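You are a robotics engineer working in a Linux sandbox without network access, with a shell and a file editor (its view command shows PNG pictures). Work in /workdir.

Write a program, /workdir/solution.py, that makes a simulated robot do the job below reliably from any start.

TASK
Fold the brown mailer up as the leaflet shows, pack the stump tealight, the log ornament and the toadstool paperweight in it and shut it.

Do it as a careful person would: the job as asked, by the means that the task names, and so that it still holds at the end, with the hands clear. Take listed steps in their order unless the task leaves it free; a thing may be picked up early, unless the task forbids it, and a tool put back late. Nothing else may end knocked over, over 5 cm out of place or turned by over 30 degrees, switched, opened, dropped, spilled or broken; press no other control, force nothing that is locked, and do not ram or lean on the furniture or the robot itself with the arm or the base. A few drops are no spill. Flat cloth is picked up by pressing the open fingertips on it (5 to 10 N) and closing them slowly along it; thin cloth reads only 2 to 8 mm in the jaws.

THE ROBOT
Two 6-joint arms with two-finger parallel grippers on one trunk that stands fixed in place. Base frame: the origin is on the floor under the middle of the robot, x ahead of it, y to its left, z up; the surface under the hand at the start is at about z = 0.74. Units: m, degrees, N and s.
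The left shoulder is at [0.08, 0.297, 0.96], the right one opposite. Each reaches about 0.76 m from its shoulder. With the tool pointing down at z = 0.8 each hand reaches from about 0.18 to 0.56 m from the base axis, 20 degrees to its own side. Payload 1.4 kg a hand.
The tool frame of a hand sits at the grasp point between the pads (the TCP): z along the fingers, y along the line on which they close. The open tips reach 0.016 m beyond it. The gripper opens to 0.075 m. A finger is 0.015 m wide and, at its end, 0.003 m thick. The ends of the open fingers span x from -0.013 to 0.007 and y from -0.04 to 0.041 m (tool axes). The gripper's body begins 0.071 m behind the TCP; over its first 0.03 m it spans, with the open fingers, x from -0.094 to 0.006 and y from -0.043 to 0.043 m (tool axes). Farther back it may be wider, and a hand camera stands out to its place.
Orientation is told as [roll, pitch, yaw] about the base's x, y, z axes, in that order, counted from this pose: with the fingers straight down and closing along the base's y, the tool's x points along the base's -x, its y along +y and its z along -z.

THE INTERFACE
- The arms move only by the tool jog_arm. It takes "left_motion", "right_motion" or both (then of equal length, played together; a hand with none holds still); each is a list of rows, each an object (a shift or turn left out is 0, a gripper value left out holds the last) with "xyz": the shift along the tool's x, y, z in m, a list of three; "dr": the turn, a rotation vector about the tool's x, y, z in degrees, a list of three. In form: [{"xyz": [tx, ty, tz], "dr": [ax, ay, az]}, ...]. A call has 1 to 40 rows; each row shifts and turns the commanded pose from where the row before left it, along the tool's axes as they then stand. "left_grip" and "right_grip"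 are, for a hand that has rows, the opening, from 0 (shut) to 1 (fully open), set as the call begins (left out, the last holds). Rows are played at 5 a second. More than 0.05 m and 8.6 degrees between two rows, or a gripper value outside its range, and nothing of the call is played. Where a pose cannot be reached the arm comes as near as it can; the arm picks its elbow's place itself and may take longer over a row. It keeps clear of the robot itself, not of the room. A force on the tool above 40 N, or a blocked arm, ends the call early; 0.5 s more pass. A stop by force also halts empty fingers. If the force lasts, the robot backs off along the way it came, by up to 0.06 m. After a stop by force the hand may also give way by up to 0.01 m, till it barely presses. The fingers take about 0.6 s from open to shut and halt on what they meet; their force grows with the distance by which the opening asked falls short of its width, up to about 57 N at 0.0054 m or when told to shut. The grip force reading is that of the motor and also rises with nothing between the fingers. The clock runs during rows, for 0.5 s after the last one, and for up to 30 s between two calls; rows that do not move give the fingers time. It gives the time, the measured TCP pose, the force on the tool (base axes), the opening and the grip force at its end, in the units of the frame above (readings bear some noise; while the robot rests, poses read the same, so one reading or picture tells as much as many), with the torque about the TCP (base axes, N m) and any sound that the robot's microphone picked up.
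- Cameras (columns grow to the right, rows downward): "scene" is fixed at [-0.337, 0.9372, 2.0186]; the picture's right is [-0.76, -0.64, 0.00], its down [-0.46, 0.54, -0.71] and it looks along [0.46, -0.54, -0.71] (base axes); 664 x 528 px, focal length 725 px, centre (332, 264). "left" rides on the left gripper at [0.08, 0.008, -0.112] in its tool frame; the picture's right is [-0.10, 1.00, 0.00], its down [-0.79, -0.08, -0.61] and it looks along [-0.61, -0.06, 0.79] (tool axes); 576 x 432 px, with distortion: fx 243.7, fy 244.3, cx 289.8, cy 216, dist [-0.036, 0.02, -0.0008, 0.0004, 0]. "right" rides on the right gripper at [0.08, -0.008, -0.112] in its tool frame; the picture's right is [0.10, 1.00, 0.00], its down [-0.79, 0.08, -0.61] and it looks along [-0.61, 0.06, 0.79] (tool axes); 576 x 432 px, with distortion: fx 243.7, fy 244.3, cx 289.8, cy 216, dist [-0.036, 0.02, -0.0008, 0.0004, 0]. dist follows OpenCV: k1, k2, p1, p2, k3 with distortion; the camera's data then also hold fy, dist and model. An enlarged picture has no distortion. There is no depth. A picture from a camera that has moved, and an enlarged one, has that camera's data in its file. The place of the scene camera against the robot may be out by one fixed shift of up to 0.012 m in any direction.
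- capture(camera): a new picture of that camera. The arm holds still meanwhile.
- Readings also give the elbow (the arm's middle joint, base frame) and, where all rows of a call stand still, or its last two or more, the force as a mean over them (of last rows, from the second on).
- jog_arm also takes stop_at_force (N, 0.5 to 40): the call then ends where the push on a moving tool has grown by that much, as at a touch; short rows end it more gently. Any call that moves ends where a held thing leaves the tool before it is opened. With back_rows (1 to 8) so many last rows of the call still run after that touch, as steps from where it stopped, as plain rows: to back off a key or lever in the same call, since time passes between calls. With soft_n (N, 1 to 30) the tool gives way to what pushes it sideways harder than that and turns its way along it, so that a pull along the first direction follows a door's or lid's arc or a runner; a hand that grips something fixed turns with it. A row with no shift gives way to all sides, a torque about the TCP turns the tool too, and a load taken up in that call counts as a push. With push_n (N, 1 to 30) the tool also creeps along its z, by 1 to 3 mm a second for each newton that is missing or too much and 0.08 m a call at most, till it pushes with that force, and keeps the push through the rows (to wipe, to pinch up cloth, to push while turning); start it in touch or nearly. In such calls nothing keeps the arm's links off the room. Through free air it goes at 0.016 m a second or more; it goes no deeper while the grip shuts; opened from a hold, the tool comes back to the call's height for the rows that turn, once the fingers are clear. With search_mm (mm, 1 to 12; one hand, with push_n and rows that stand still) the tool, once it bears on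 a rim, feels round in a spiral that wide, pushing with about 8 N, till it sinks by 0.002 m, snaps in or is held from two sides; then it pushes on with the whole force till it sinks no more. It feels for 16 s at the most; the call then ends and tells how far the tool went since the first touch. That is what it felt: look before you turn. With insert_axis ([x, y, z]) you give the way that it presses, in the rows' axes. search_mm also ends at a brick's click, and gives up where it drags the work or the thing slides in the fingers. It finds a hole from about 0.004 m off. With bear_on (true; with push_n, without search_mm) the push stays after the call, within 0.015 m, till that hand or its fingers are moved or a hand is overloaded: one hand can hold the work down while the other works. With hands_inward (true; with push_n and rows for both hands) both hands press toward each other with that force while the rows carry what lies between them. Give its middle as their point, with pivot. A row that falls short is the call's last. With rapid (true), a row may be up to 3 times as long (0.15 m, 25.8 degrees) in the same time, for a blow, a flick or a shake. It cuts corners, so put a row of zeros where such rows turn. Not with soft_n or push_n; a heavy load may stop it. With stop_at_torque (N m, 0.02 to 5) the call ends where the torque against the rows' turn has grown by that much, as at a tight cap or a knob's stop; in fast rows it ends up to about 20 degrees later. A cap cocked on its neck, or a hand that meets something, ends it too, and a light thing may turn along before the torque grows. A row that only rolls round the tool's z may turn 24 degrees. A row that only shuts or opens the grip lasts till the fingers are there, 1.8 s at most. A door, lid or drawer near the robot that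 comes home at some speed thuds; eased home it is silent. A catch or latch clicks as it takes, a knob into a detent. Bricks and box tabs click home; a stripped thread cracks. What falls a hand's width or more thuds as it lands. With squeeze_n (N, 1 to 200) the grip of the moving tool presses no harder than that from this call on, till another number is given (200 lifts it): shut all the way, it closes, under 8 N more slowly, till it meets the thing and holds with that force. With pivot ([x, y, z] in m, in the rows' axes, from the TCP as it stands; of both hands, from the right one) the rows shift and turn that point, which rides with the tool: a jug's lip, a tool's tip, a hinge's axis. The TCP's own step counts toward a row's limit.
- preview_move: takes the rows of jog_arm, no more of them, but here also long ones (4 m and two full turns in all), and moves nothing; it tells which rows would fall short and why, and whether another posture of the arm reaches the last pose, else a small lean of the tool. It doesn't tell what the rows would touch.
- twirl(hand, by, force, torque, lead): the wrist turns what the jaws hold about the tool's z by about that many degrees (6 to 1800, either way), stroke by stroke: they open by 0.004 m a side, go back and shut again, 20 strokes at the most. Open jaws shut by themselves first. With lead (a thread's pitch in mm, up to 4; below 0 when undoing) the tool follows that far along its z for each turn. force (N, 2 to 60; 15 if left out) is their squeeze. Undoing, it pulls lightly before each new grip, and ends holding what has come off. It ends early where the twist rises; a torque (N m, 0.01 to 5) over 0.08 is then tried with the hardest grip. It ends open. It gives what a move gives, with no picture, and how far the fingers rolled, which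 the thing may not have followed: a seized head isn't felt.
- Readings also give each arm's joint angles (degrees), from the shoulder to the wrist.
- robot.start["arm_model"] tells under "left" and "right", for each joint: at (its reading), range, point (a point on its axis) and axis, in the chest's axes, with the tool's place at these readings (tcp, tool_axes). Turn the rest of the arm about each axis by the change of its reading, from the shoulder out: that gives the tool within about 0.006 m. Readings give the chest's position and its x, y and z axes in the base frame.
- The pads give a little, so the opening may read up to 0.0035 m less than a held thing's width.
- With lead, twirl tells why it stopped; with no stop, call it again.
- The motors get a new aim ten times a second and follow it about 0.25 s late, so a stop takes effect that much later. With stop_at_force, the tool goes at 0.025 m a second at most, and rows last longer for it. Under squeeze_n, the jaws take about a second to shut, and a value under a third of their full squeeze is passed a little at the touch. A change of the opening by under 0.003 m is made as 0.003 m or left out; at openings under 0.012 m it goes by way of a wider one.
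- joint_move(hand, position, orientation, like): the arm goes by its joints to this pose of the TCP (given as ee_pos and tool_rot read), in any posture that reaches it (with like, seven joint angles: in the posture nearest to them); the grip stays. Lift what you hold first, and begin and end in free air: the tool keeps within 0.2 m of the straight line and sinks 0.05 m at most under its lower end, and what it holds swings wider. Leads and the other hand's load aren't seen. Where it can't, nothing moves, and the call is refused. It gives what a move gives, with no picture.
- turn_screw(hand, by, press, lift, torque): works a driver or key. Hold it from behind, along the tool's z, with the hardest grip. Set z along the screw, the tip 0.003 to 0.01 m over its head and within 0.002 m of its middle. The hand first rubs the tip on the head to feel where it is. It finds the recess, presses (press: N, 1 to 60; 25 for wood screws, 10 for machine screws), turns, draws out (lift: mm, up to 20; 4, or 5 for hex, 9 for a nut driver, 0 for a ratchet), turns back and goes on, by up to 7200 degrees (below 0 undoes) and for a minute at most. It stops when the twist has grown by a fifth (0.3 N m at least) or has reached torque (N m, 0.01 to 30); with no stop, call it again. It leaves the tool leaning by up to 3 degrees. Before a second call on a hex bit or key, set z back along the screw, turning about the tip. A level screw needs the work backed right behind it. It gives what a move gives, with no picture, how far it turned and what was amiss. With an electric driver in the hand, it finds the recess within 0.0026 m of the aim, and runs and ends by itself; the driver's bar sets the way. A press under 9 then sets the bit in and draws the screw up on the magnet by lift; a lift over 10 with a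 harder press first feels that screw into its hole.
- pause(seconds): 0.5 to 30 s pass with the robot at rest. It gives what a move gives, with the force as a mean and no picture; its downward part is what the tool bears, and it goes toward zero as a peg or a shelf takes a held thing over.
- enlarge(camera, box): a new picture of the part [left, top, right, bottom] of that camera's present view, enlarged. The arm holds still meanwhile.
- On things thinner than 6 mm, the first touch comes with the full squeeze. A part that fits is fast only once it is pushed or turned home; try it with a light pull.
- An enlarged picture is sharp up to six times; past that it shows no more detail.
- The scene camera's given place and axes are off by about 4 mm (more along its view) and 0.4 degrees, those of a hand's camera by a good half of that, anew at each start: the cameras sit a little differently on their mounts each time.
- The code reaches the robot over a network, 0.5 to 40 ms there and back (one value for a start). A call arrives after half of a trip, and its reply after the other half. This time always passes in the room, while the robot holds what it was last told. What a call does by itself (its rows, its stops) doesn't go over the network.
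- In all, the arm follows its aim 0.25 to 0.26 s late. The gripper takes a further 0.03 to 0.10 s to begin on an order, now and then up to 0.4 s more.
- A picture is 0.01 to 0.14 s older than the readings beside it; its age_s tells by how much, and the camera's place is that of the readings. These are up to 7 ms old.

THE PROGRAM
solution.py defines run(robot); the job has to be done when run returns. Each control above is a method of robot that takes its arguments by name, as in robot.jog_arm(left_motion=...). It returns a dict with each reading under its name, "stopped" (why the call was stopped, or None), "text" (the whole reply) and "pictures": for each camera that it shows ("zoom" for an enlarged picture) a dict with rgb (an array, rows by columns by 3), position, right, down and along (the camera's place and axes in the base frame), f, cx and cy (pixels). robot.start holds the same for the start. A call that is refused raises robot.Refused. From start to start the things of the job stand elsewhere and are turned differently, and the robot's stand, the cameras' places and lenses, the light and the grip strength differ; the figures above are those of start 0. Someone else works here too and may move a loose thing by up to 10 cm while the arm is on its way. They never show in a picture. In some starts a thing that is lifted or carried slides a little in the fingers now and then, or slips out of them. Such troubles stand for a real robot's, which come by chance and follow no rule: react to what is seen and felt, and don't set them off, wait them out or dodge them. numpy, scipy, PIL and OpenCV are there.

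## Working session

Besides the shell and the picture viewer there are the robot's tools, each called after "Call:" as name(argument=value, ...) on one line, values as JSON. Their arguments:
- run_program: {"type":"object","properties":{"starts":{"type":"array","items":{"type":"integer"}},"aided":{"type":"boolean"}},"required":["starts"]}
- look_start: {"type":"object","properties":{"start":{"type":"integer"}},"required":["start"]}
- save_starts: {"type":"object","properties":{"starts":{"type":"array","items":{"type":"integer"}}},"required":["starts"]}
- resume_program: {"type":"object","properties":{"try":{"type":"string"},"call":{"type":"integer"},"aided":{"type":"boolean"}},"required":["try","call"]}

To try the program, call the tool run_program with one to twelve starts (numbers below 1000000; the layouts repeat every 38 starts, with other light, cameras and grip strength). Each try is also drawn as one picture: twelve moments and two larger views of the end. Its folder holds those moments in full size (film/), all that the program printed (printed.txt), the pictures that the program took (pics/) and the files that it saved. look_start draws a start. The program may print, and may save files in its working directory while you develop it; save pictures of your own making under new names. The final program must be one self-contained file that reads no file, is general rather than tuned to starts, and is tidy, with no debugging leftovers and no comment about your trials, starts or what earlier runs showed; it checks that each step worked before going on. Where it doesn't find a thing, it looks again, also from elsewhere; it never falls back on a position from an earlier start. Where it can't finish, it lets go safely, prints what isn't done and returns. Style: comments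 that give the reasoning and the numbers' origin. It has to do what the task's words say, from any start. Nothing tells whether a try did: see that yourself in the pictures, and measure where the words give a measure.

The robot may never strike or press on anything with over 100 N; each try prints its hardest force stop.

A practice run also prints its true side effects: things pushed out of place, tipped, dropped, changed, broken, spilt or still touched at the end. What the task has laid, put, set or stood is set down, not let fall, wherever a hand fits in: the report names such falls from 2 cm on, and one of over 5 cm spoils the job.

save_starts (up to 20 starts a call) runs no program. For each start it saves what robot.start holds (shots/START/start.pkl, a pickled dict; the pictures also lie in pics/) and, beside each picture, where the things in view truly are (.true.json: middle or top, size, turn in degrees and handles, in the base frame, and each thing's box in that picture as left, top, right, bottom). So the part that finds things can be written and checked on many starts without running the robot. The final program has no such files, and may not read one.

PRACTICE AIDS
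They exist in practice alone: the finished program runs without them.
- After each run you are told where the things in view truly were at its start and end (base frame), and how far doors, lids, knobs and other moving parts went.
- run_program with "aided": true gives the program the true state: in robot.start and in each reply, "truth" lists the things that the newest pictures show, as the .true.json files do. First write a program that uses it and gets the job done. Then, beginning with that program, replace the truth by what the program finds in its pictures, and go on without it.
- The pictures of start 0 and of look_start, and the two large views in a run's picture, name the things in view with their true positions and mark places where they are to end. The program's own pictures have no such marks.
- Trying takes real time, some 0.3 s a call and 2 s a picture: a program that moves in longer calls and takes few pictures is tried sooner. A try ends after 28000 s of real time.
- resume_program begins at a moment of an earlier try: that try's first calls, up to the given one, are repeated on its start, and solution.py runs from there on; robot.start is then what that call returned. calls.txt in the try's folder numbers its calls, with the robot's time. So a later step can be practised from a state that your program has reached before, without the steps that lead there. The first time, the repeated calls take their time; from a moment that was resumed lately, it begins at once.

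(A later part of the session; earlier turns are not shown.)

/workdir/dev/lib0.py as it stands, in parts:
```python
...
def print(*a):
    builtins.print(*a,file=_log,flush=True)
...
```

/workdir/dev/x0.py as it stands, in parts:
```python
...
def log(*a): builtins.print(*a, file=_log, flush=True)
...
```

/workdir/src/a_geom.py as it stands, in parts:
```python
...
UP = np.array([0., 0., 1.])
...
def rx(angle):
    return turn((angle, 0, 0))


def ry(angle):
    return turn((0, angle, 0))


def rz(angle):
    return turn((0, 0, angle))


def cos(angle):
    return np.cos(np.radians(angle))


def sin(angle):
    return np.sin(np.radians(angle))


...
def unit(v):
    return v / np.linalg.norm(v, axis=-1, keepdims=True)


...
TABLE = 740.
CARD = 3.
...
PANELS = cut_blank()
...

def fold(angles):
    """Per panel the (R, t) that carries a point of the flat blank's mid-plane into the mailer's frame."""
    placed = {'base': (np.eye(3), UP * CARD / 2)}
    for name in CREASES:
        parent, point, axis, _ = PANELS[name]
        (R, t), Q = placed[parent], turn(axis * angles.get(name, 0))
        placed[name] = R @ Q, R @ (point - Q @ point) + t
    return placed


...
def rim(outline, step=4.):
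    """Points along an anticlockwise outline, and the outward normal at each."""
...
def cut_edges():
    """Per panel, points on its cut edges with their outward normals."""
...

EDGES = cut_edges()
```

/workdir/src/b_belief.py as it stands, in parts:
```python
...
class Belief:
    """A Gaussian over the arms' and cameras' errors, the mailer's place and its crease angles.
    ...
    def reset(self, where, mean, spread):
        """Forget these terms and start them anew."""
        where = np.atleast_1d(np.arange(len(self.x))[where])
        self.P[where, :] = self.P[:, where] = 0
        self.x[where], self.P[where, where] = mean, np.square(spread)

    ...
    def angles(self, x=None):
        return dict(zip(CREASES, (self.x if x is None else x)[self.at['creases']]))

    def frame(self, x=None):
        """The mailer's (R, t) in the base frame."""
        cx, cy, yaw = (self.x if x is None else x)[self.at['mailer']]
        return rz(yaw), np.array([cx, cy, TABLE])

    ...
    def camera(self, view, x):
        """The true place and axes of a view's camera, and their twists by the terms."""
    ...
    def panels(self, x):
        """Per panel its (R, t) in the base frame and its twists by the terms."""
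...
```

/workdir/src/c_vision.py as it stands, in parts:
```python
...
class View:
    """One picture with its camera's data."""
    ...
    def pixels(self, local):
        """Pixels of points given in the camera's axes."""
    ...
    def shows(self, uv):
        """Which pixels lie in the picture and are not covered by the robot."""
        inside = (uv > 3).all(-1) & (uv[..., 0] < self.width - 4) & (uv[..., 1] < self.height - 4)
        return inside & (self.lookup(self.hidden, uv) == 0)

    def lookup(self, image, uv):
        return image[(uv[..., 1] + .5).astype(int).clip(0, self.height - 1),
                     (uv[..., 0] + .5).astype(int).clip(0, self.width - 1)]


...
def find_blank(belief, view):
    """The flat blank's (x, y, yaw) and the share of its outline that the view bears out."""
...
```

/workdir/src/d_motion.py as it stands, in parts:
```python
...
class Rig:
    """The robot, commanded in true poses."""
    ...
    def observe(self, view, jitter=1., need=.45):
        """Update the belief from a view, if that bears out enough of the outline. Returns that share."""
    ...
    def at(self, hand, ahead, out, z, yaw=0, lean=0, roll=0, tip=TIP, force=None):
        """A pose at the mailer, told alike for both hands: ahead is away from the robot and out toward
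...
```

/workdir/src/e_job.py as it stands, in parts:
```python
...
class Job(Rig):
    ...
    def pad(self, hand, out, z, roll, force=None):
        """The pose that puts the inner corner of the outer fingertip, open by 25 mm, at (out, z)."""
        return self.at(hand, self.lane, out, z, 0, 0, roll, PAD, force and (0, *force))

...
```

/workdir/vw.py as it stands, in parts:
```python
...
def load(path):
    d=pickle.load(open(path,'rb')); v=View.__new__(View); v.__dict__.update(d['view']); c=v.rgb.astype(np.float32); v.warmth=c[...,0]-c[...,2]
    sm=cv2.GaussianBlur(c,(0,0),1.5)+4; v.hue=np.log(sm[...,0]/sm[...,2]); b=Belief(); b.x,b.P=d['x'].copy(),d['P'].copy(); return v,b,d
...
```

View /workdir/v/a.png

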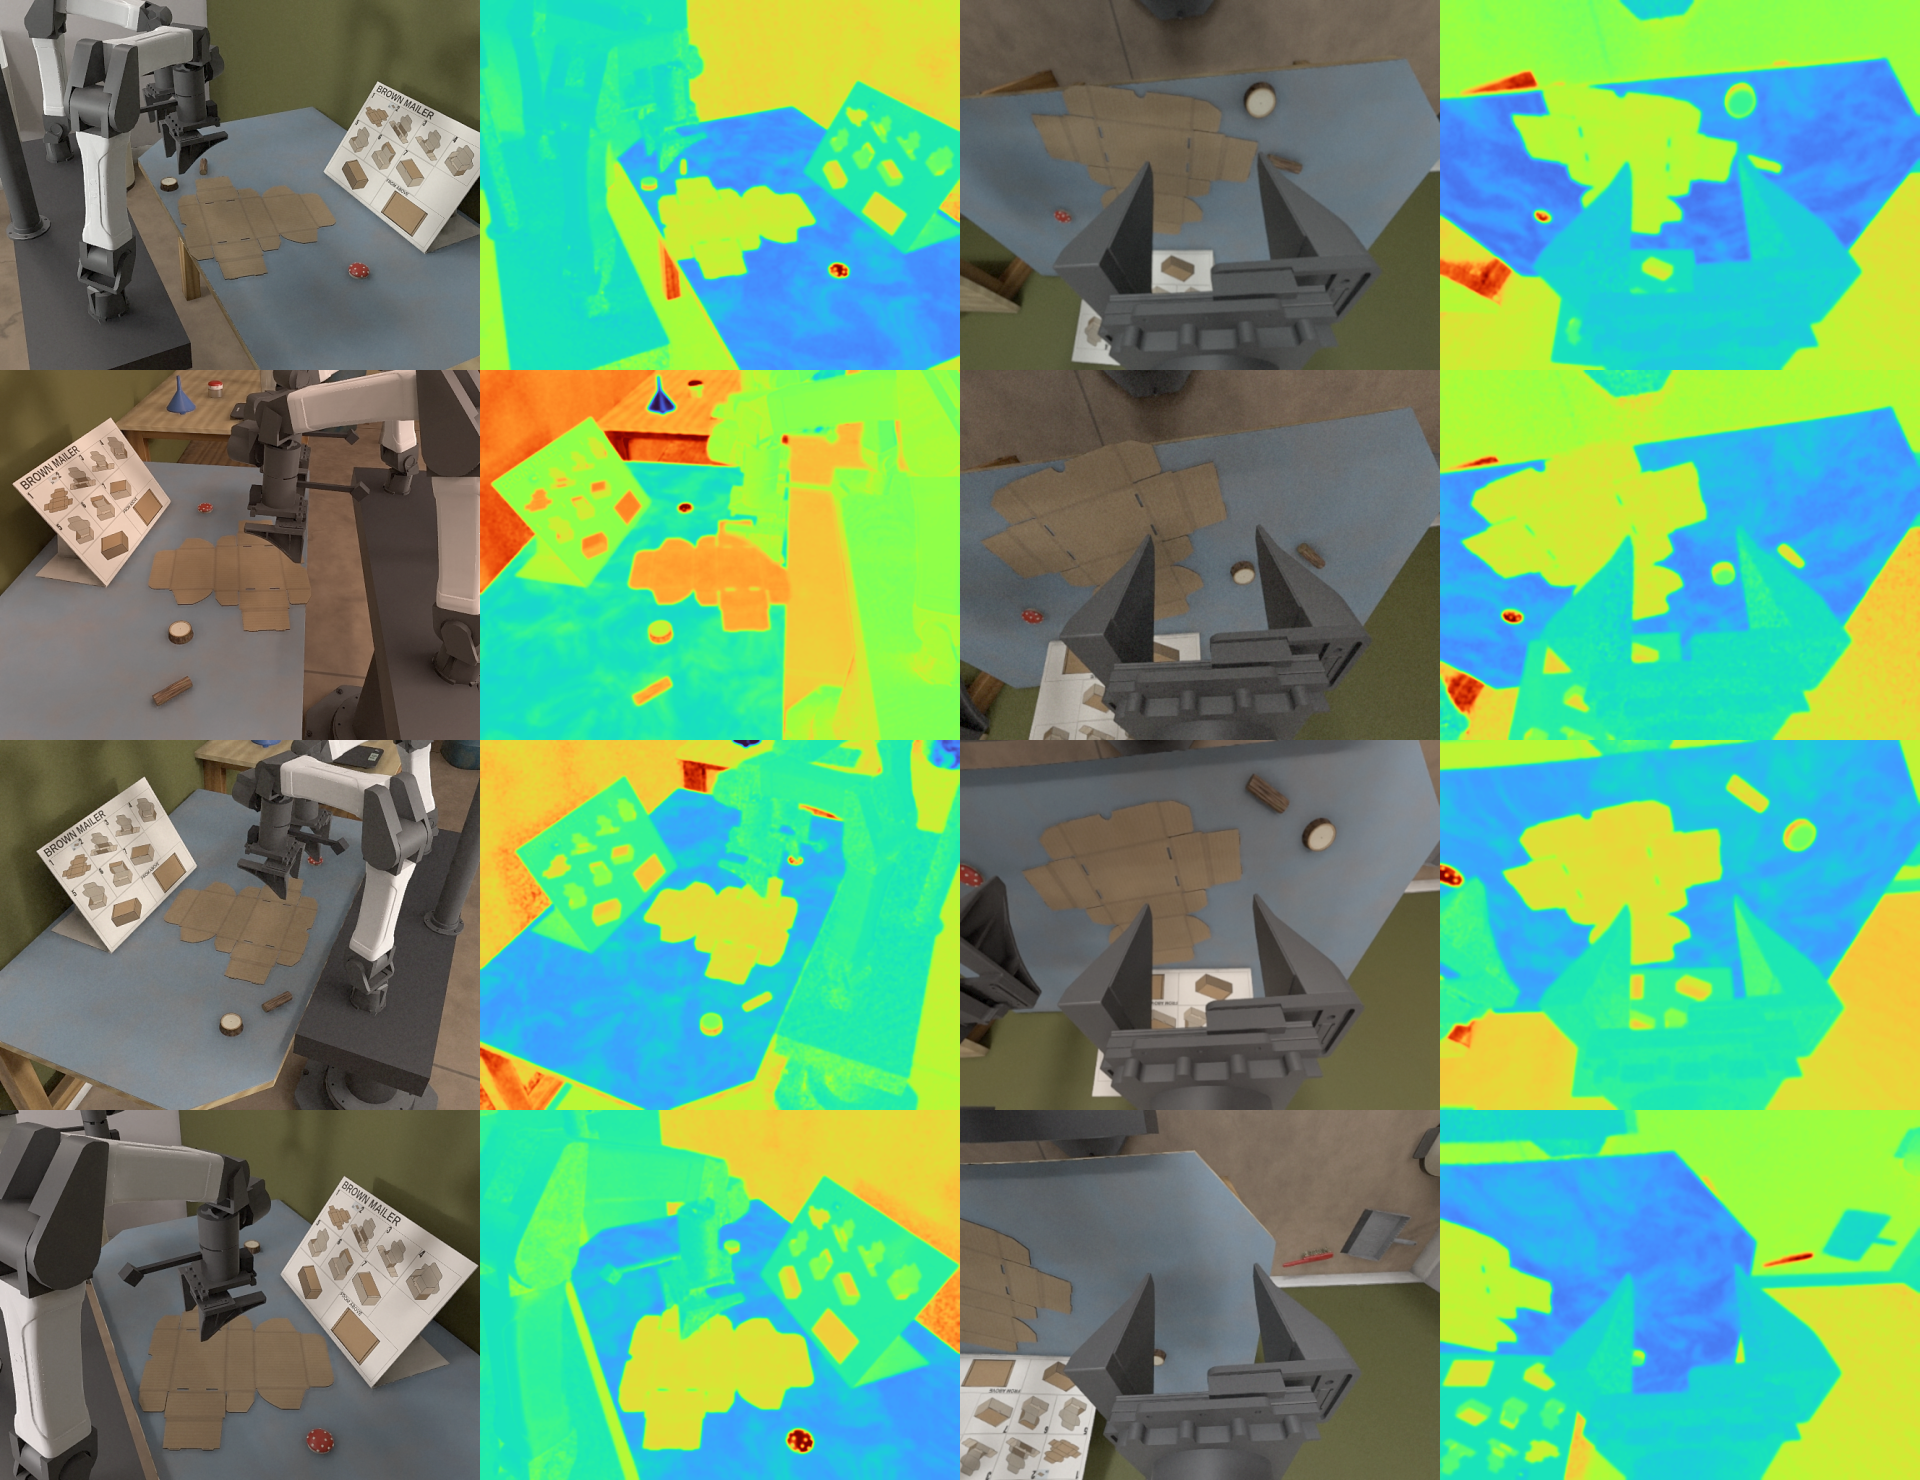

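```bash
cd /workdir && cat > t3.py <<'E'
exec(open('vw.py').read().split("if __name__")[0])
for run in ('021_start22','021_start26','030','031','046','047','048'):
  o=[]
  for f in sorted(glob.glob(f'runs/{run}*/view*.pkl')):
    v,b,d=load(f)
    if len(b.x)!=len(Belief().x): continue
    c,R,_=b.camera(v,b.x); m=np.zeros(v.hue.shape,np.uint8)
    for n,(Q,t,_) in b.panels(b.x).items():
        P=PANELS[n][3]; cv2.fillPoly(m,[v.pixels((np.c_[P,0*P[:,0]]@Q.T+t-c)@R).clip(-9000,9000).astype(np.int32)],1)
    ok=v.hidden==0; ring=(cv2.dilate(m,np.ones((61,61)))>0)&(m==0)&ok
    o.append('%s %.2f/%.2f'%(v.name[0],np.percentile(v.hue[ring],35),np.median(v.hue[(m>0)&ok])))
  print(run,' | '.join(sorted(o)))
E
python3 t3.py; ./L 029 '.' | head -40
```

```text
021_start22 l -0.14/0.47 | l -0.14/0.48 | l -0.16/0.47 | l -0.20/0.46 | l -0.20/0.47 | l -0.21/0.46 | l -0.21/0.47 | l -0.21/0.47 | l -0.22/0.47 | r -0.10/0.60 | r -0.10/0.60 | r -0.11/0.60 | r -0.12/0.59 | r -0.12/0.59 | r -0.13/0.59 | r -0.13/0.60 | r -0.15/0.59 | r -0.15/0.60 | s -0.06/0.52 | s -0.10/0.52 | s -0.12/0.52 | s -0.17/0.47 | s -0.19/0.50
021_start26 l -0.18/0.37 | l -0.23/0.47 | l -0.23/0.48 | l -0.24/0.47 | l -0.24/0.49 | l -0.25/0.48 | l -0.25/0.48 | r -0.14/0.39 | r -0.16/0.52 | r -0.18/0.51 | r -0.18/0.52 | r -0.19/0.52 | r -0.19/0.52 | r -0.21/0.52 | s -0.11/0.57 | s -0.13/0.57 | s 0.11/0.17
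030 l -0.22/0.48 | r -0.12/0.60 | s -0.16/0.50
031 l -0.22/0.48 | r -0.12/0.60 | s -0.17/0.50
046 l -0.24/0.54 | r -0.11/0.61 | s -0.17/0.45
047 l -0.23/0.50 | l -0.25/0.54 | r -0.11/0.59 | r -0.11/0.68 | s -0.16/0.53 | s -0.17/0.45
048 l -0.23/0.50 | r -0.11/0.67 | s -0.16/0.53
== /workdir/runs/029_start22
59s shift_item:51 L (-46,191,4)>(-46,192,6) F(-1,0,-1) w75 |  (371,31,-176,0)
63s shift_item:52 |  (371,31,-176,0)
item width 46.9
65s shift_item:53 L (-28,368,14)>(-28,370,15) F(1,1,0) w47 |  (371,31,-176,0)
66s shift_item:54 L (-28,368,3)>(-29,370,5) F(1,0,-3) w47 |  (371,31,-176,0)
67s shift_item:55 |  (371,31,-176,0)
68s shift_item:56 L (-28,368,90)>(-28,369,88) F(-1,1,0) w75 |  (371,31,-176,0)
70s stand_by:57 L (-30,230,170)>(-32,232,167) F(2,-1,1) w75 |  (371,31,-176,0)
73s anchor:58 R (-28,72,14)>(-22,73,17) F(-1,0,-2) w60 |  (371,31,-176,0)
76s anchor:59 R (-76,97,-40)>(-26,73,4) F(0,-6,-24) w60 |  (371,31,-176,0)
78s engage:60 L (-28,107,16)>(-28,109,17) F(1,-1,0) w42 |  (371,31,-176,0)
79s engage:61 L (-30,110,1)>(-29,110,7) F(1,0,-5) w27 |  (371,31,-176,0)
81s engage:62 L (-21,62,21)>(-28,99,7) F(-1,-9,0) w24 |  (371,31,-176,0)
83s tilt_base:63 L (-29,9,133)>(-30,42,131) F(1,-9,-4) w24 | back:45 front:10 outer+:-9 top+:-4 (372,15,-176,45)
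85s tilt_base:64 L (-28,104,94)>(-28,106,92) F(2,0,0) w24 | back:14 outer+:-2 (371,30,-176,14)
MARK tilted 64
87s crease_front:65 L (-28,129,42)>(-28,131,43) F(2,1,-2) w40 | back:14 outer+:-2 (371,30,-176,14)
88s crease_front:67 L (-28,79,30)>(-27,80,33) F(0,0,-1) w40 | back:14 outer+:-2 (371,30,-176,14)
91s crease_front:68 | back:12 front:14 (371,31,-176,11)
91s pinched L (-28,79,30)>(-27,78,36) F(-1,0,-1) w2 | back:12 front:14 (371,31,-176,11)
93s unanchor:69 R (-28,97,90)>(-28,99,85) F(0,0,1) w60 | front:14 back:12 (371,30,-176,12)
95s crease_front:70 L (-32,77,12)>(-28,71,23) F(0,-2,-4) w2 | front:49 back:12 (370,29,-177,0)
96s crease_front:71 L (-28,78,14)>(-28,77,17) F(2,1,-2) w2 | front:27 back:13 (369,28,-176,1)
97s crease_front:72 | front:21 back:13 (369,28,-176,7)
98s crease_front:73 L (-28,122,38)>(-29,124,35) F(0,1,1) w26 | front:21 back:13 (369,28,-176,4)
MARK creased 73
99s back_wall:74 L (0,120,90)>(-1,122,89) F(1,0,2) w26 | front:21 back:13 (369,27,-176,13)
101s hold:75 L (0,30,18)>(0,30,21) F(0,-1,0) w0 | front:21 back:13 (369,28,-176,6)
104s hold:76 L (-34,75,-62)>(0,34,3) F(2,-2,-23) w0 | front:21 back:13 (369,28,-176,0)
109s back_wall:77 R (0,250,12)>(0,251,9) F(-2,-1,1) w0 | front:21 back:13 (369,28,-176,0)
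110s back_wall:79 R (0,222,99)>(2,225,94) F(-2,-2,1) w0 | front:21 lid:4 back:29 (369,28,-176,0)
113s back_wall:80 R (0,104,186)>(2,108,182) F(1,-1,1) w0 | tuck:3 front:21 lid:10 back:67 (369,28,-176,0)
114s back_wall:81 R (-1,53,104)>(2,58,105) F(0,-3,-1) w0 | lid:7 front:21 back:86 (369,28,-176,0)
115s back_wall:82 R (-1,46,52)>(2,51,59) F(0,-3,-4) w0 | front:21 back:97 (369,28,-176,0)
116s back_wall:83 R (-3,26,37)>(2,25,49) F(2,-2,-5) w0 | back:125 front:21 (369,28,-176,0)
119s back_wall:85 L (0,220,130)>(0,222,128) F(-3,0,0) w0 | back:124 front:21 (369,30,-176,0)
120s back_wall:86 R (-3,19,28)>(2,16,40) F(2,-2,-3) w0 | back:135 front:21 (368,32,-176,0)
121s back_wall:87 R (-4,16,15)>(3,10,37) F(2,-4,-7) w0 | back:138 be-:-3 front:21 be+:-3 (369,37,-176,0)
122s back_wall:88 R (-6,17,-2)>(4,3,34) F(1,-4,-8) w0 | back:140 be-:-7 front:21 be+:-7 (370,43,-176,0)
```

```bash
cd /workdir && cat > t3.py <<'E'
import json,cv2,numpy as np
rows=[]
for n in ('stump','log','toad'):
    c=[]
    for s in range(38):
        for cam in ('scene','left','right'):
            for t in json.load(open(f'shots/{s}/pics/000_{cam}.true.json'))['things']:
                if t['name'].startswith(n) and t.get('box'):
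                    b=t['box']; c.append(((b[2]-b[0])*(b[3]-b[1]),s,cam,b))
    c.sort(reverse=True); r=[]
    for _,s,cam,b in c[:5]+c[30:35]:
        im=cv2.imread(f'shots/{s}/pics/000_{cam}.png'); x,y=(b[0]+b[2])//2,(b[1]+b[3])//2; h=int(max(b[2]-b[0],b[3]-b[1])*.75)
        im=np.pad(im,((99,99),(99,99),(0,0)))[y+99-h:y+99+h,x+99-h:x+99+h]
        r.append(cv2.resize((255*(im/255)**.7).astype(np.uint8),(160,160),interpolation=cv2.INTER_CUBIC))
    rows.append(np.hstack(r))
cv2.imwrite('v/a.png',np.vstack(rows))
E
python3 t3.py
```

```text
(no output)
```

View /workdir/v/a.png

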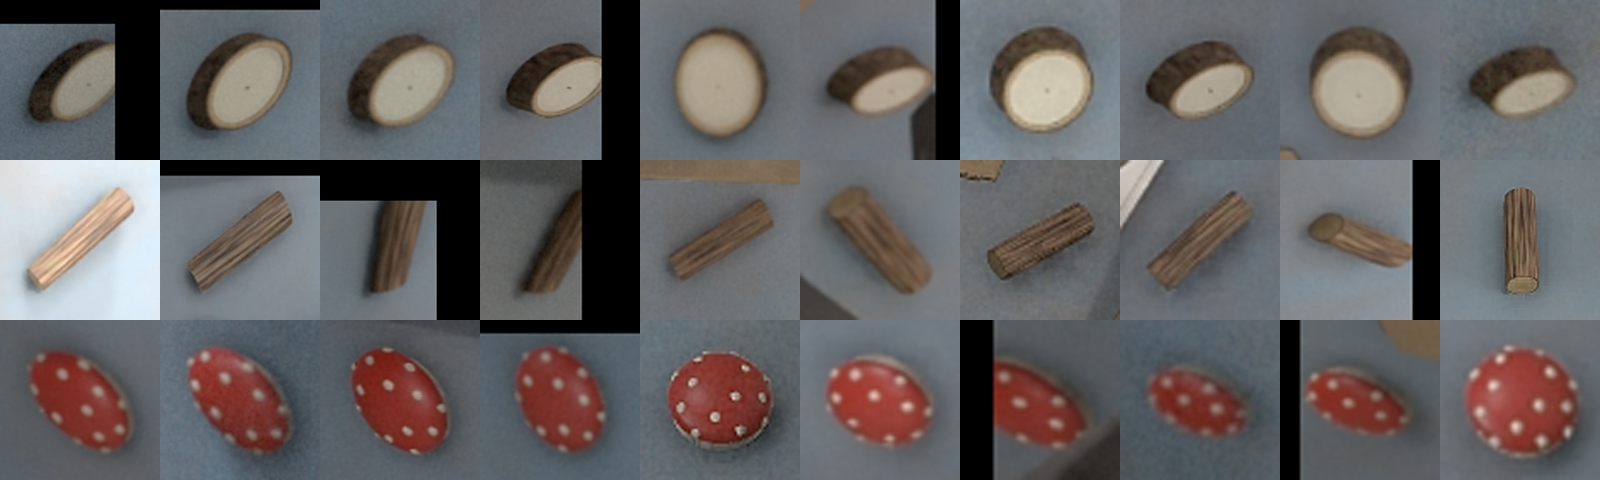

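```bash
cd /workdir && cp -r src src_053 && python3 - <<'E'
import re
p='src/a_geom.py'; s=open(p).read()
s=s.replace('''EDGES = cut_edges()
''','''EDGES = cut_edges()


# ------------------------------------------------------------ the three things

def rings(*sections):
    """Points round the z axis, for each (radius, height)."""
    return np.array([[r * cos(a), r * sin(a), z] for r, z in sections for a in range(0, 360, 20)])


# Convex shapes as measured in the pictures, standing on z = 0. The log lies along x.
LOG, STUMP, TOADSTOOL = 'log ornament', 'stump tealight', 'toadstool paperweight'
SHAPES = {LOG: rings((10.3, -35), (10.3, 35)) @ ry(90) + 10 * UP,
          STUMP: rings((25.5, 0), (23, 20)),
          TOADSTOOL: rings((20, 0), (23, 6), (19, 14), (9, 20))}
''')
s=s.replace('''def fold(angles):
    """Per panel the (R, t) that carries a point of the flat blank's mid-plane into the mailer's frame."""
    placed = {'base': (np.eye(3), UP * CARD / 2)}
''','''def fold(angles):
    """Per panel the (R, t) that carries a point of the flat blank's mid-plane into the mailer's frame."""
    placed = {'base': (np.eye(3), UP * CARD / 2)}
''')
open(p,'w').write(s)
p='src/c_vision.py'; s=open(p).read()
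s+='''

# ------------------------------------------------------------------ silhouettes

def climb(score, x, steps, scales=(8, 4, 2, 1)):
    """The nearest maximum of score, by trying each of the steps either way, ever smaller."""
    best = score(x)
    for scale in scales:
        for _ in range(12):
            before = best
            for step in np.r_[steps, -steps]:
                trial = score(x + scale * step)
                if trial > best:
                    best, x = trial, x + scale * step
            if best == before:
                break
    return x, best


def card_outlines(place, angles, tilt=0):
    """The panels' outlines in the base frame. tilt raises the base about its back crease."""
    M, crease = rz(place[2]), PANELS['back'][1]
    return [((np.pad(PANELS[name][3], ((0, 0), (0, 1))) @ R.T + t - crease) @ rx(tilt) + crease) @ M.T + (*place[:2], TABLE)
            for name, (R, t) in fold(angles).items()]


def thing_points(name, place):
    return SHAPES[name] @ rz(place[2]).T + (*place[:2], TABLE)


class Sight:
    """A view read by regions. Unlike edges, these lead back from far off and tell a flap that
    stands from one that lies, so they serve to check and to find, and edges to measure."""

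    def __init__(self, belief, view, hues, table=None):
        self.view = view
        self.eye, self.axes, _ = belief.camera(view, belief.x)
        # The tone is 0 for the table and 1 for card. The grey robot and the white leaflet lie between
        # and count neither way; nor does what lies off the table, where floor and wall look like card.
        self.tone = (view.hue - hues[0]) / (hues[1] - hues[0])
        self.valid = view.hidden == 0
        if table is not None:
            self.valid &= self.mask([table]) > 0
        self.evidence = (np.interp(self.tone, (.2, .35, .5, .7), (-1, 0, 0, 1)) * self.valid).astype(np.float32)

    def pixels(self, points):
        return self.view.pixels((points - self.eye) @ self.axes)

    def mask(self, outlines, convex=False):
        mask = np.zeros_like(self.view.hidden)
        for outline in outlines:
            corners = (16 * self.pixels(outline)).clip(-1e6, 1e6).astype(np.int32)
            cv2.fillPoly(mask, [cv2.convexHull(corners) if convex else corners], 1, shift=4)
        return mask

    def scale(self, point):
        """mm per pixel at a point."""
        return max((point - self.eye) @ self.axes[:, 2], 50) / self.view.focal[0]

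    def cover(self, outlines, convex=False):
        """The area in mm2 of card less that of table that the outlines cover."""
        mask = self.mask(outlines, convex)
        return cv2.mean(self.evidence, mask)[0] * cv2.countNonZero(mask) * self.scale(outlines[0].mean(0)) ** 2

    def on_grid(self, image, z=0):
        """An image as it falls on the cells of GRID at this height, and which cells it shows steeply enough."""
        points = np.dstack([GRID, np.full(GRID.shape[:2], TABLE + z)])
        uv = self.pixels(points)
        seen = self.view.shows(uv) & ((points - self.eye) @ self.axes[:, 2] > 20) & (unit(self.eye - points)[..., 2] > .42)
        return self.view.lookup(image, uv), seen


CELL = 5.
GRID = np.stack(np.meshgrid(np.arange(100, 950, CELL), np.arange(-750, 750, CELL), indexing='ij'), -1)


def disc(radius):
    cells = np.arange(-(radius // CELL), radius // CELL + 1) * CELL
    return (np.hypot(*np.meshgrid(cells, cells)) <= radius).astype(np.uint8)


def learn_hues(belief, view):
    """The hues of the table and the card for this camera, from a view that the belief fits."""
    sight = Sight(belief, view, (0, 1))
    card = sight.mask(card_outlines(belief.x[belief.at['mailer']], belief.angles())) > 0
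    around = (cv2.dilate(card.astype(np.uint8), np.ones((61, 61))) > 0) & ~card
    return np.percentile(view.hue[around & sight.valid], 30), np.median(view.hue[card & sight.valid])


def map_table(sights, place):
    """The table top's outline, and the x of the leaflet's foot, from views of the blank at place."""
    bare = np.zeros(GRID.shape[:2], np.uint8)
    for sight in sights:
        tone, seen = sight.on_grid(sight.tone)
        bare |= seen & (tone < .22)
    bare = cv2.morphologyEx(bare, cv2.MORPH_OPEN, disc(10))
    # The blank and the things on the table cut it into parts; other blue things lie farther off.
    blank = np.zeros_like(bare)
    for outline in card_outlines(place, {}):
        cv2.fillPoly(blank, [np.round((outline[:, :2] - GRID[0, 0]) / CELL)[:, ::-1].astype(np.int32)], 1)
    whole = cv2.morphologyEx(bare | blank, cv2.MORPH_CLOSE, disc(45), borderValue=0)
    labels = cv2.connectedComponents(whole)[1]
    whole = labels == np.median(labels[blank > 0])
    corners = cv2.convexHull(GRID[whole & (bare > 0)].astype(np.float32))[:, 0]
    outline = np.pad(rim(corners.astype(float), 20)[0], ((0, 0), (0, 1)), constant_values=TABLE)
    beyond = ~whole & (GRID[..., 0] > max(place[0] + 130, 520)) & (abs(GRID[..., 1]) < 300)
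    return outline, GRID[beyond][:, 0].min()


def on_table(table, point):
    """How far a point lies inside the table's outline."""
    return cv2.pointPolygonTest(table[:, :2].astype(np.float32), (float(point[0]), float(point[1])), True)


def find_things(sight, mailer):
    """name: (quality, (x, y, yaw)) for the things that a view shows on the table beside the mailer's outlines."""
    view = sight.view
    known = sight.valid & (cv2.dilate(sight.mask(mailer), np.ones((7, 7))) == 0)
    sight.evidence = sight.evidence * known
    # Each thing fills a disc of 8 mm, and none reaches a ring of 50 mm.
    evidence, seen = sight.on_grid(sight.evidence, 10)
    ring = (disc(55) - np.pad(disc(45), 2)).astype(np.float32)
    core, around = (cv2.filter2D(evidence * seen, -1, kernel / kernel.sum()) for kernel in (disc(8).astype(np.float32), ring))
    promise = np.where((core > .5) & (around < -.3), core - around, 0)
    colour = cv2.GaussianBlur(view.rgb.astype(np.float32), (0, 0), 1) + 4
    redness = np.log(colour[..., 0] * colour[..., 2] / colour[..., 1] ** 2)     # 0 for card and grey under any light
    found = {}
    for _ in range(8):
        if promise.max() == 0:
            break
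        spot = GRID[np.unravel_index(promise.argmax(), promise.shape)]
        promise[np.linalg.norm(GRID - spot, axis=-1) < 40] = 0
        fits = {}
        for name in SHAPES:
            def cover(place):
                return sight.cover([thing_points(name, place)], True)
            start = max((np.r_[spot, yaw] for yaw in range(0, 180 if name == LOG else 1, 20)), key=cover)
            place, _ = climb(cover, start, np.diag([.8, .8, 1.5])[:3 if name == LOG else 2])
            inside = sight.mask([thing_points(name, place)], True)
            width = 2 * round(8 / sight.scale(np.r_[spot, TABLE])) + 1
            border = (cv2.dilate(inside, np.ones((width, width))) > inside) & known
            if border.any() and known[inside > 0].mean() > .7:
                fits[name] = (sight.evidence[inside > 0].mean() - sight.evidence[border].mean()) / 2, place, inside > 0
        if fits:
            name = max(fits, key=lambda name: fits[name][0])
            if name != LOG:
                name = TOADSTOOL if np.median(redness[fits[name][2]]) > .35 else STUMP
            if name in fits and fits[name][0] > found.get(name, (.3,))[0]:
                found[name] = fits[name][:2]
    return found
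'''
open(p,'w').write(s)
E
cat > t_things.py <<'E'
import sys,glob,pickle,json,time
for f in('a_geom','b_belief','c_vision','d_motion'): exec(open(f'src/{f}.py').read())
np.set_printoptions(precision=1,suppress=True,linewidth=200)
class Rb: pass
def one(s):
    S=pickle.load(open(f'shots/{s}/start.pkl','rb')); r=Rb(); r.start=S; g=Rig(r); b=g.belief; T={}
    for c in ('scene','left','right'):
        for t in json.load(open(f'shots/{s}/pics/000_{c}.true.json'))['things']: T[t['name']]=t
    V={c:View(c,S['pictures'][c],S) for c in ('scene','left','right')}
    p,sc=find_blank(b,V['scene']); b.reset(b.at['mailer'],p,[12,12,2]); ok=[c for c in V if g.observe(V[c])>.45] or ['scene']
    H={c:learn_hues(b,V[c]) for c in ok}; place=b.x[b.at['mailer']]
    table,foot=map_table([Sight(b,V[c],H[c]) for c in ok],place)
    o='%d edge %d foot %d '%(s,[x for x in range(100,500,5) if on_table(table,(x,0))>0][0],foot)
    for c in ok:
        F=find_things(Sight(b,V[c],H[c],table),card_outlines(place,{})); o+=' |%s %.2f:'%(c[0],H[c][1]-H[c][0])
        for n,(q,pl) in F.items():
            e=pl[:2]-np.array(T[n]['centre'][:2])*1000 if n in T else np.array([99,99]); o+=' %s %.2f %d'%(n[0],q,np.linalg.norm(e))+(' %d°'%((pl[2]-T[n]['yaw']+90)%180-90) if n==LOG and n in T else '')+(' !!' if np.linalg.norm(e)>35 else '')
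    return o
from multiprocessing import Pool
for o in Pool(2).map(one,[int(a) for a in sys.argv[1:]] or range(38)): print(o)
E
time OMP_NUM_THREADS=1 OPENBLAS_NUM_THREADS=1 python3 t_things.py
```

```text
0 edge 150 foot 690  |s 0.64: l 0.83 5 2° s 0.75 3 |l 0.70: l 0.86 5 0° t 0.81 8 s 0.35 372 !! |r 0.70: t 0.88 5 s 0.76 4 l 0.87 5 2°
1 edge 295 foot 705  |s 0.70: l 0.87 6 0° s 0.81 6 t 0.77 10 |l 0.73: s 0.79 6 t 0.85 10 l 0.87 6 0° |r 0.71: l 0.85 6 2° s 0.88 6
2 edge 285 foot 720  |s 0.71: t 0.90 8 s 0.85 11 l 0.76 13 2° |l 0.68: l 0.90 10 0° t 0.87 5 s 0.80 9 |r 0.68: t 0.87 5 s 0.80 11 l 0.65 13 0°
3 edge 195 foot 525  |s 0.69: t 0.87 6 s 0.80 7 l 0.64 6 0° |l 0.72: l 0.88 6 0° s 0.84 6 |r 0.72: t 0.87 7 s 0.87 6
4 edge 160 foot 575  |s 0.65: l 0.86 9 0° s 0.57 9 t 0.64 16 |l 0.71: s 0.81 8 l 0.88 9 3° |r 0.74: t 0.83 16 l 0.88 10 -6° s 0.86 6
5 edge 290 foot 745  |s 0.71: t 0.87 7 l 0.86 7 1° |l 0.66: s 0.79 6 |r 0.71: t 0.85 9 s 0.82 3
6 edge 180 foot 585  |l 0.70: l 0.88 7 0° s 0.82 7 |r 0.73: s 0.81 6 t 0.83 8
7 edge 170 foot 525  |l 0.72: s 0.81 1 l 0.86 4 -2° |r 0.73: t 0.88 14 l 0.87 5 0°
8 edge 190 foot 645  |s 0.71: l 0.87 1 0° s 0.82 1 |l 0.73: l 0.88 2 0° s 0.82 3 t 0.76 5 |r 0.73: t 0.87 2 l 0.86 3 0° s 0.88 7
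9 edge 195 foot 625  |s 0.69: t 0.84 8 s 0.35 227 !! |l 0.73: l 0.87 5 1° s 0.72 7 |r 0.72: t 0.86 9 s 0.82 5 l 0.86 6 3°
10 edge 230 foot 680  |s 0.64: l 0.85 8 1° s 0.80 9 t 0.78 11 |l 0.72: s 0.81 8 |r 0.72: t 0.84 7 s 0.72 7 l 0.68 6 -2°
11 edge 240 foot 655  |s 0.72: t 0.86 12 l 0.87 2 0° s 0.84 2 |l 0.72: l 0.83 1 -1° t 0.84 10 |r 0.72: t 0.86 7 s 0.83 3
12 edge 195 foot 555  |l 0.72: t 0.86 10 s 0.79 5 |r 0.71:
13 edge 160 foot 660  |s 0.59: l 0.90 7 0° s 0.81 8 t 0.73 15 |l 0.74: t 0.83 16 s 0.79 7 l 0.88 8 0° |r 0.72: l 0.81 8 2° s 0.78 6
14 edge 335 foot 780  |s 0.71: t 0.88 7 s 0.57 9 |l 0.73: l 0.89 7 0° t 0.88 5 |r 0.70: s 0.75 7 l 0.86 6 2°
15 edge 330 foot 805  |s 0.71: l 0.82 15 1° t 0.84 12 s 0.74 16 |l 0.72: t 0.86 8 s 0.76 14 |r 0.71: s 0.68 16
16 edge 200 foot 630  |s 0.71: t 0.85 9 s 0.65 12 |l 0.69: |r 0.72: l 0.83 12 -1° s 0.76 14 t 0.79 11
17 edge 240 foot 715  |s 0.70: t 0.87 7 l 0.83 4 3° |l 0.72: l 0.81 5 1° s 0.76 3 |r 0.71: t 0.88 8 s 0.77 1
18 edge 185 foot 630  |s 0.71: t 0.86 3 l 0.55 15 -7° s 0.57 6 |l 0.67: l 0.90 5 0° s 0.32 641 !! |r 0.74: t 0.85 5 s 0.82 5
19 edge 155 foot 600  |s 0.69: l 0.89 5 1° s 0.81 3 |l 0.73: t 0.83 4 l 0.86 2 2° |r 0.73: s 0.81 4
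20 edge 280 foot 690  |s 0.72: t 0.90 12 s 0.77 17 l 0.81 16 -2° |l 0.70: t 0.88 8 |r 0.70: t 0.87 8 l 0.81 15 -3°
21 edge 290 foot 720  |s 0.71: t 0.88 1 l 0.80 3 1° s 0.73 5 |l 0.67: |r 0.67: t 0.92 4 s 0.76 8
22 edge 300 foot 770  |s 0.72: t 0.88 9 s 0.77 10 l 0.90 891 -71° !! |l 0.71: t 0.82 8 s 0.79 9 |r 0.68: l 0.83 9 1° s 0.77 10
23 edge 185 foot 665  |s 0.71: t 0.87 3 l 0.84 5 1° s 0.61 8 |l 0.71: l 0.87 6 1° s 0.81 7 |r 0.71: t 0.82 3
24 edge 195 foot 635  |s 0.71: t 0.88 7 |l 0.74: t 0.85 8 l 0.86 2 0° s 0.78 3 |r 0.74: l 0.83 5 0° s 0.88 6
25 edge 155 foot 635  |s 0.70: l 0.83 3 1° s 0.77 2 |l 0.74: t 0.85 4 s 0.82 4 l 0.72 4 0° |r 0.71: l 0.77 809 0° !!
26 edge 240 foot 635  |s 0.69: t 0.82 2 l 0.78 2 1° s 0.41 6 |l 0.72: l 0.86 0 -1° t 0.85 8 s 0.79 2 |r 0.70: t 0.83 2
27 edge 220 foot 685  |s 0.70: l 0.91 7 -1° s 0.83 6 |l 0.71: l 0.87 7 2° t 0.86 12 s 0.77 4 |r 0.71: l 0.85 3 0°
28 edge 260 foot 765  |s 0.71: l 0.89 8 0° s 0.80 6 t 0.86 8 |l 0.71: l 0.85 7 1° t 0.85 8 s 0.78 6 |r 0.71: l 0.85 6 1° t 0.85 6 s 0.81 9
29 edge 285 foot 715  |s 0.70: l 0.89 7 0° t 0.88 11 s 0.79 6 |l 0.71: t 0.86 11 s 0.73 4 l 0.83 4 -1° |r 0.70: l 0.83 5 0° s 0.78 4
30 edge 285 foot 715  |s 0.53: l 0.86 10 2° s 0.87 11 |l 0.72: s 0.83 9 l 0.82 9 3° |r 0.71: t 0.84 11 l 0.85 11 1° s 0.81 8
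31 edge 345 foot 745  |s 0.70: t 0.85 7 s 0.70 14 l 0.54 20 -3° |l 0.73: t 0.84 7 l 0.83 11 -1° s 0.60 14 |r 0.72: s 0.79 17
32 edge 150 foot 770  |s 0.49: t 0.88 21 l 0.77 14 1° s 0.40 550 !!
33 edge 175 foot 560  |s 0.70: t 0.88 4 s 0.75 6 l 0.72 8 3° |l 0.73: t 0.88 8 s 0.82 4 l 0.89 6 -3° |r 0.72: l 0.88 6 3°
34 edge 190 foot 600  |s 0.68: t 0.85 2 s 0.68 4 |l 0.74: l 0.87 4 1° s 0.85 4 |r 0.73: t 0.85 5 l 0.84 4 1°
35 edge 170 foot 560  |s 0.67: l 0.83 4 0° s 0.75 3 |l 0.73: l 0.90 3 0° s 0.78 2 |r 0.72: t 0.84 4 s 0.80 2
36 edge 230 foot 685  |s 0.72: t 0.90 8 s 0.83 13 |l 0.68: t 0.84 5 s 0.80 11 |r 0.73: t 0.86 7 l 0.85 12 2° s 0.82 14
37 edge 290 foot 625  |s 0.72: t 0.89 4 s 0.77 1 |l 0.69: l 0.88 4 -1° t 0.88 9 s 0.72 4 |r 0.69: l 0.85 4 2° s 0.73 3
real	0m21.273s
user	0m38.547s
sys	0m1.169s
```

```bash
cd /workdir && cat > t3.py <<'E'
exec(open('t_things.py').read().split("def one")[0])
ims=[]
for s,c in ((22,'scene'),(25,'right'),(32,'scene')):
    S=pickle.load(open(f'shots/{s}/start.pkl','rb')); r=Rb(); r.start=S; g=Rig(r); b=g.belief
    V={c:View(c,S['pictures'][c],S) for c in ('scene','left','right')}
    p,sc=find_blank(b,V['scene']); b.reset(b.at['mailer'],p,[12,12,2]); ok=[c for c in V if g.observe(V[c])>.45] or ['scene']
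    H={c:learn_hues(b,V[c]) for c in ok}; place=b.x[b.at['mailer']]
    table,foot=map_table([Sight(b,V[c],H[c]) for c in ok],place); si=Sight(b,V[c],H[c],table)
    F=find_things(si,card_outlines(place,{})); print(F)
    im=V[c].rgb.copy()
    for n,(q,pl) in F.items(): cv2.polylines(im,[cv2.convexHull(si.pixels(thing_points(n,pl)).astype(np.int32))],True,(255,255,0))
    cv2.polylines(im,[si.pixels(table).astype(np.int32)],True,(255,0,255))
    ims.append(cv2.resize(im,(600,460)))
cv2.imwrite('v/a.png',np.hstack(ims)[:,:,::-1])
E
python3 t3.py
```

```text
{'toadstool paperweight': (np.float32(0.87527114), array([ 606.8, -292.8,    0. ])), 'stump tealight': (np.float32(0.77123976), array([331.4, 229.6,   0. ])), 'log ornament': (np.float32(0.9020225), array([ 632.6, -594.8,   -3. ]))}
{'log ornament': (np.float32(0.77458775), array([ 176.8, -393.8,   91. ]))}
{'toadstool paperweight': (np.float32(0.88391674), array([ 371., -175.,    0.])), 'log ornament': (np.float32(0.7737539), array([500.8, 386.8, 126. ])), 'stump tealight': (np.float32(0.40322614), array([832.2,  15.8,   0. ]))}
```

View /workdir/v/a.png

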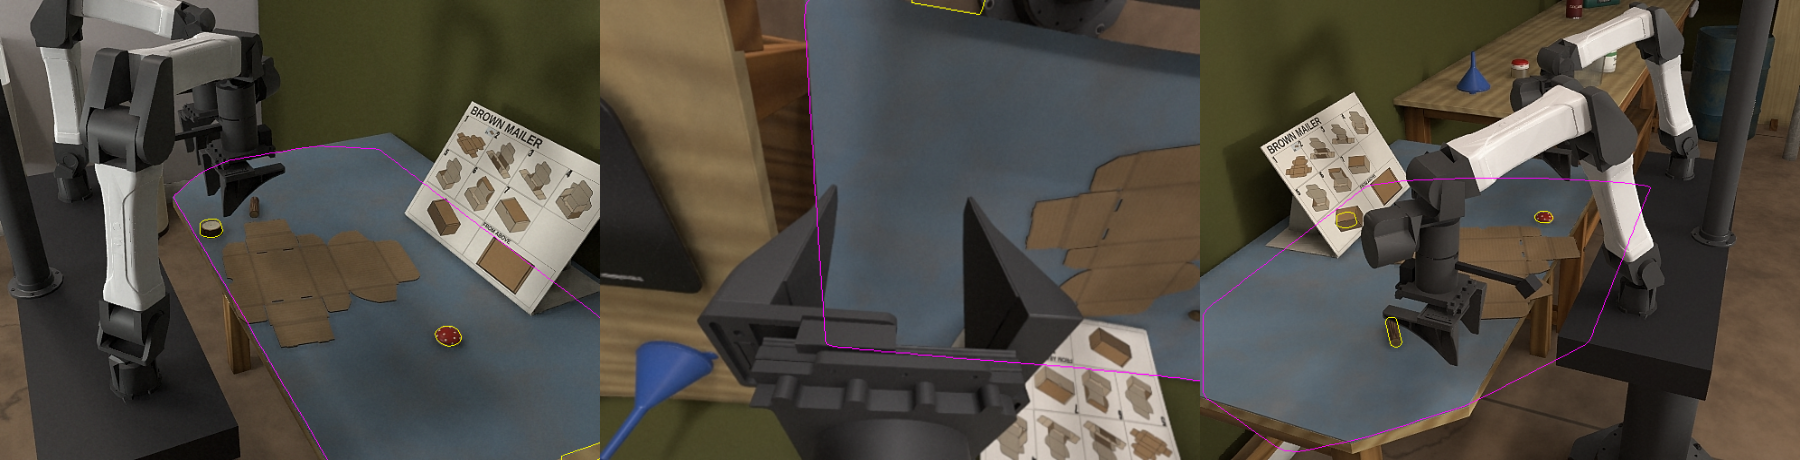

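```bash
cd /workdir && for r in 021_start22 031 043 044 045 047 048 052 053; do echo "== $r"; grep -h "^   #\|MARGIN\|need" runs/$r*/log.txt | cut -c1-230; done; W=170 ./L 031 . | tail -32
```

```text
== 021_start22
== 031
== 043
   need 18 {'top-': 4.7, 'inner-': 22.2} fe+:89 front:68 be+:86 back:63 inner-:22 top-:5 fe-:89 be-:80
   need 30 {'outer-': None} fe+:89 front:68 be+:86 back:63 inner-:24 fe-:89 top-:7 be-:80
   need 18 {'top+': -0.3, 'inner+': -0.2} fe-:89 front:68 outer-:40 be-:80 back:63 top-:7 inner-:24 fe+:89 be+:86
== 044
   need 18 {'top+': 3.4, 'inner+': 24.5} fe-:89 front:68 outer-:40 be-:80 back:63 top-:7 inner+:24 inner-:24 top+:3 fe+:89 be+:86
   need 80 {'outer+': None} fe-:89 front:90 outer-:38 be-:80 top-:7 inner-:24 back:83 top+:32 inner+:77 fe+:89
== 045
   #193 jog_arm 8 heard: click, click
   need 80 {'inner+': None} fe-:89 front:89 outer-:36 be-:81 top-:7 inner-:24 back:87 top+:93 fe+:90
   #216 jog_arm 5 heard: click, click
== 047
   #306 jog_arm 1 stopped in row 1 (right hand): the held thing left the tool; the commanded pose is now the measured one
== 048
== 052
== 053
144s front_wall:94 L (-49,32,-27)>(-31,15,22) F(1,-8,-20) w0 | front:152 back:83 fe+:-46 fe-:-46 be-:-28 be+:-28 (368,28,-176,0)
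150s front_wall:96 L (0,300,170)>(1,299,167) F(2,1,1) w0 | back:83 front:84 be-:-28 fe-:-29 be+:-28 fe+:-29 (368,28,-176,0)
152s front_wall:97 R (30,-20,80)>(29,-19,77) F(3,-3,1) w0 | front:84 back:83 fe-:-29 be-:-28 fe+:-29 (368,28,-176,0)
MARK front 97
153s quarter:98 R (30,-62,80)>(32,-61,83) F(5,-4,1) w40 | front:84 fe-:-29 back:83 fe+:-29 be-:-28 (368,28,-176,0)
154s quarter:99 R (30,-54,30)>(29,-52,24) F(-2,2,0) w40 | front:84 fe-:-29 back:83 fe+:-29 be-:-28 be+:-28 (368,28,-176,0)
157s quarter:100 | front:88 fe-:-29 back:81 fe+:-29 be-:-28 be+:-28 (369,30,-176,1)
157s pinched R (30,-54,30)>(31,-52,28) F(0,0,0) w2 | front:88 fe-:-29 back:81 fe+:-29 be-:-28 be+:-28 (369,30,-176,1)
161s quarter:101 R (-16,3,30)>(-13,4,33) F(2,-2,-1) w2 | front:86 fe-:-29 back:80 fe+:-29 be-:-28 be+:-26 (411,-4,-90,4)
162s quarter:102 | front:84 fe-:-29 back:80 fe+:-29 be-:-27 be+:-26 (411,-4,-90,0)
163s quarter:103 R (-54,-30,100)>(-52,-30,99) F(1,-1,2) w30 | front:84 fe-:-29 back:80 fe+:-29 be-:-27 (411,-4,-90,0)
165s survey:104 L (-40,200,150)>(-41,201,151) F(1,-1,1) w0 R (-40,200,150)>(-35,199,149) F(-2,2,-1) w30 | fe+:-29 fe-:-29 be+:-26 be-:-27 (411,-4,-90,0)
   see 105 scene 0.46 moved [ 1.3 -0.1 -0.5] err fe+:29 be+:26 fe-:29
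   see 106 left 0.47 moved [-0.2 -0.4  0. ] err fe+:29 be+:26 fe-:29
   see 107 right 0.48 moved [ 0.2 -0.1 -0. ] err fe+:29 be+:26 fe-:29
[421.3  -0.6 -90.5]
MARK p2 107
168s inside:108 L (-8,40,18)>(-8,40,21) F(-1,0,-1) w0 | front:84 back:80 fe-:-29 be-:-27 fe+:-29 (411,-4,-90,0)
172s inside:109 L (-95,104,-63)>(-10,48,3) F(2,-1,-23) w0 | front:84 fe-:-29 back:80 be-:-27 fe+:-29 (411,-4,-90,0)
175s ear:110 R (-95,132,21)>(-91,134,24) F(-2,-1,0) w0 | fe+:-29 front:84 fe-:-29 back:80 be-:-27 (411,-4,-90,0)
176s ear:111 R (-28,125,24)>(-25,126,26) F(-1,0,0) w0 | fe+:-22 front:83 fe-:-29 back:80 be+:-26 be-:-27 (411,-4,-90,0)
178s ear:112 R (-19,89,29)>(-17,90,29) F(0,0,0) w0 | fe+:-22 front:83 fe-:-29 back:80 be+:-26 be-:-27 (411,-4,-90,0)
179s ear:113 R (-36,64,25)>(-32,65,27) F(2,0,-2) w0 | fe+:-22 front:83 fe-:-29 back:80 be+:-26 be-:-27 (411,-4,-90,0)
181s ear:114 R (-60,52,16)>(-45,53,22) F(-1,-1,0) w0 | fe+:-24 front:77 back:80 fe-:-29 be-:-27 be+:-26 (411,-4,-90,0)
184s ear:116 R (-16,141,82)>(-14,141,82) F(-1,-1,1) w0 | front:78 back:80 fe-:-29 fe+:-24 be-:-27 (411,-4,-90,0)
186s ear:117 R (77,132,26)>(80,133,30) F(5,-2,-2) w0 | be+:-30 front:78 back:79 fe-:-29 be-:-27 (411,-4,-90,0)
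188s ear:118 R (28,122,18)>(29,122,15) F(-4,0,3) w0 | be+:-28 front:78 back:79 fe-:-29 fe+:-24 be-:-27 (411,-4,-90,0)
190s ear:119 R (14,88,28)>(17,89,26) F(-4,0,3) w0 | be+:-28 front:78 fe+:-24 back:79 fe-:-29 be-:-27 (411,-4,-90,0)
191s ear:120 R (30,62,34)>(33,63,33) F(1,-1,-2) w0 | front:78 be+:-28 back:79 fe-:-29 fe+:-24 be-:-27 (411,-4,-90,0)
192s ear:121 R (54,52,30)>(56,53,31) F(1,-1,-1) w0 | be+:-28 front:78 back:78 fe-:-29 be-:-27 (411,-4,-90,0)
196s ear:123 R (15,141,80)>(17,139,78) F(-3,0,2) w0 | front:78 fe-:-29 back:78 be+:-28 fe+:-24 be-:-27 (411,-4,-90,0)
MARK ears+ 123
```

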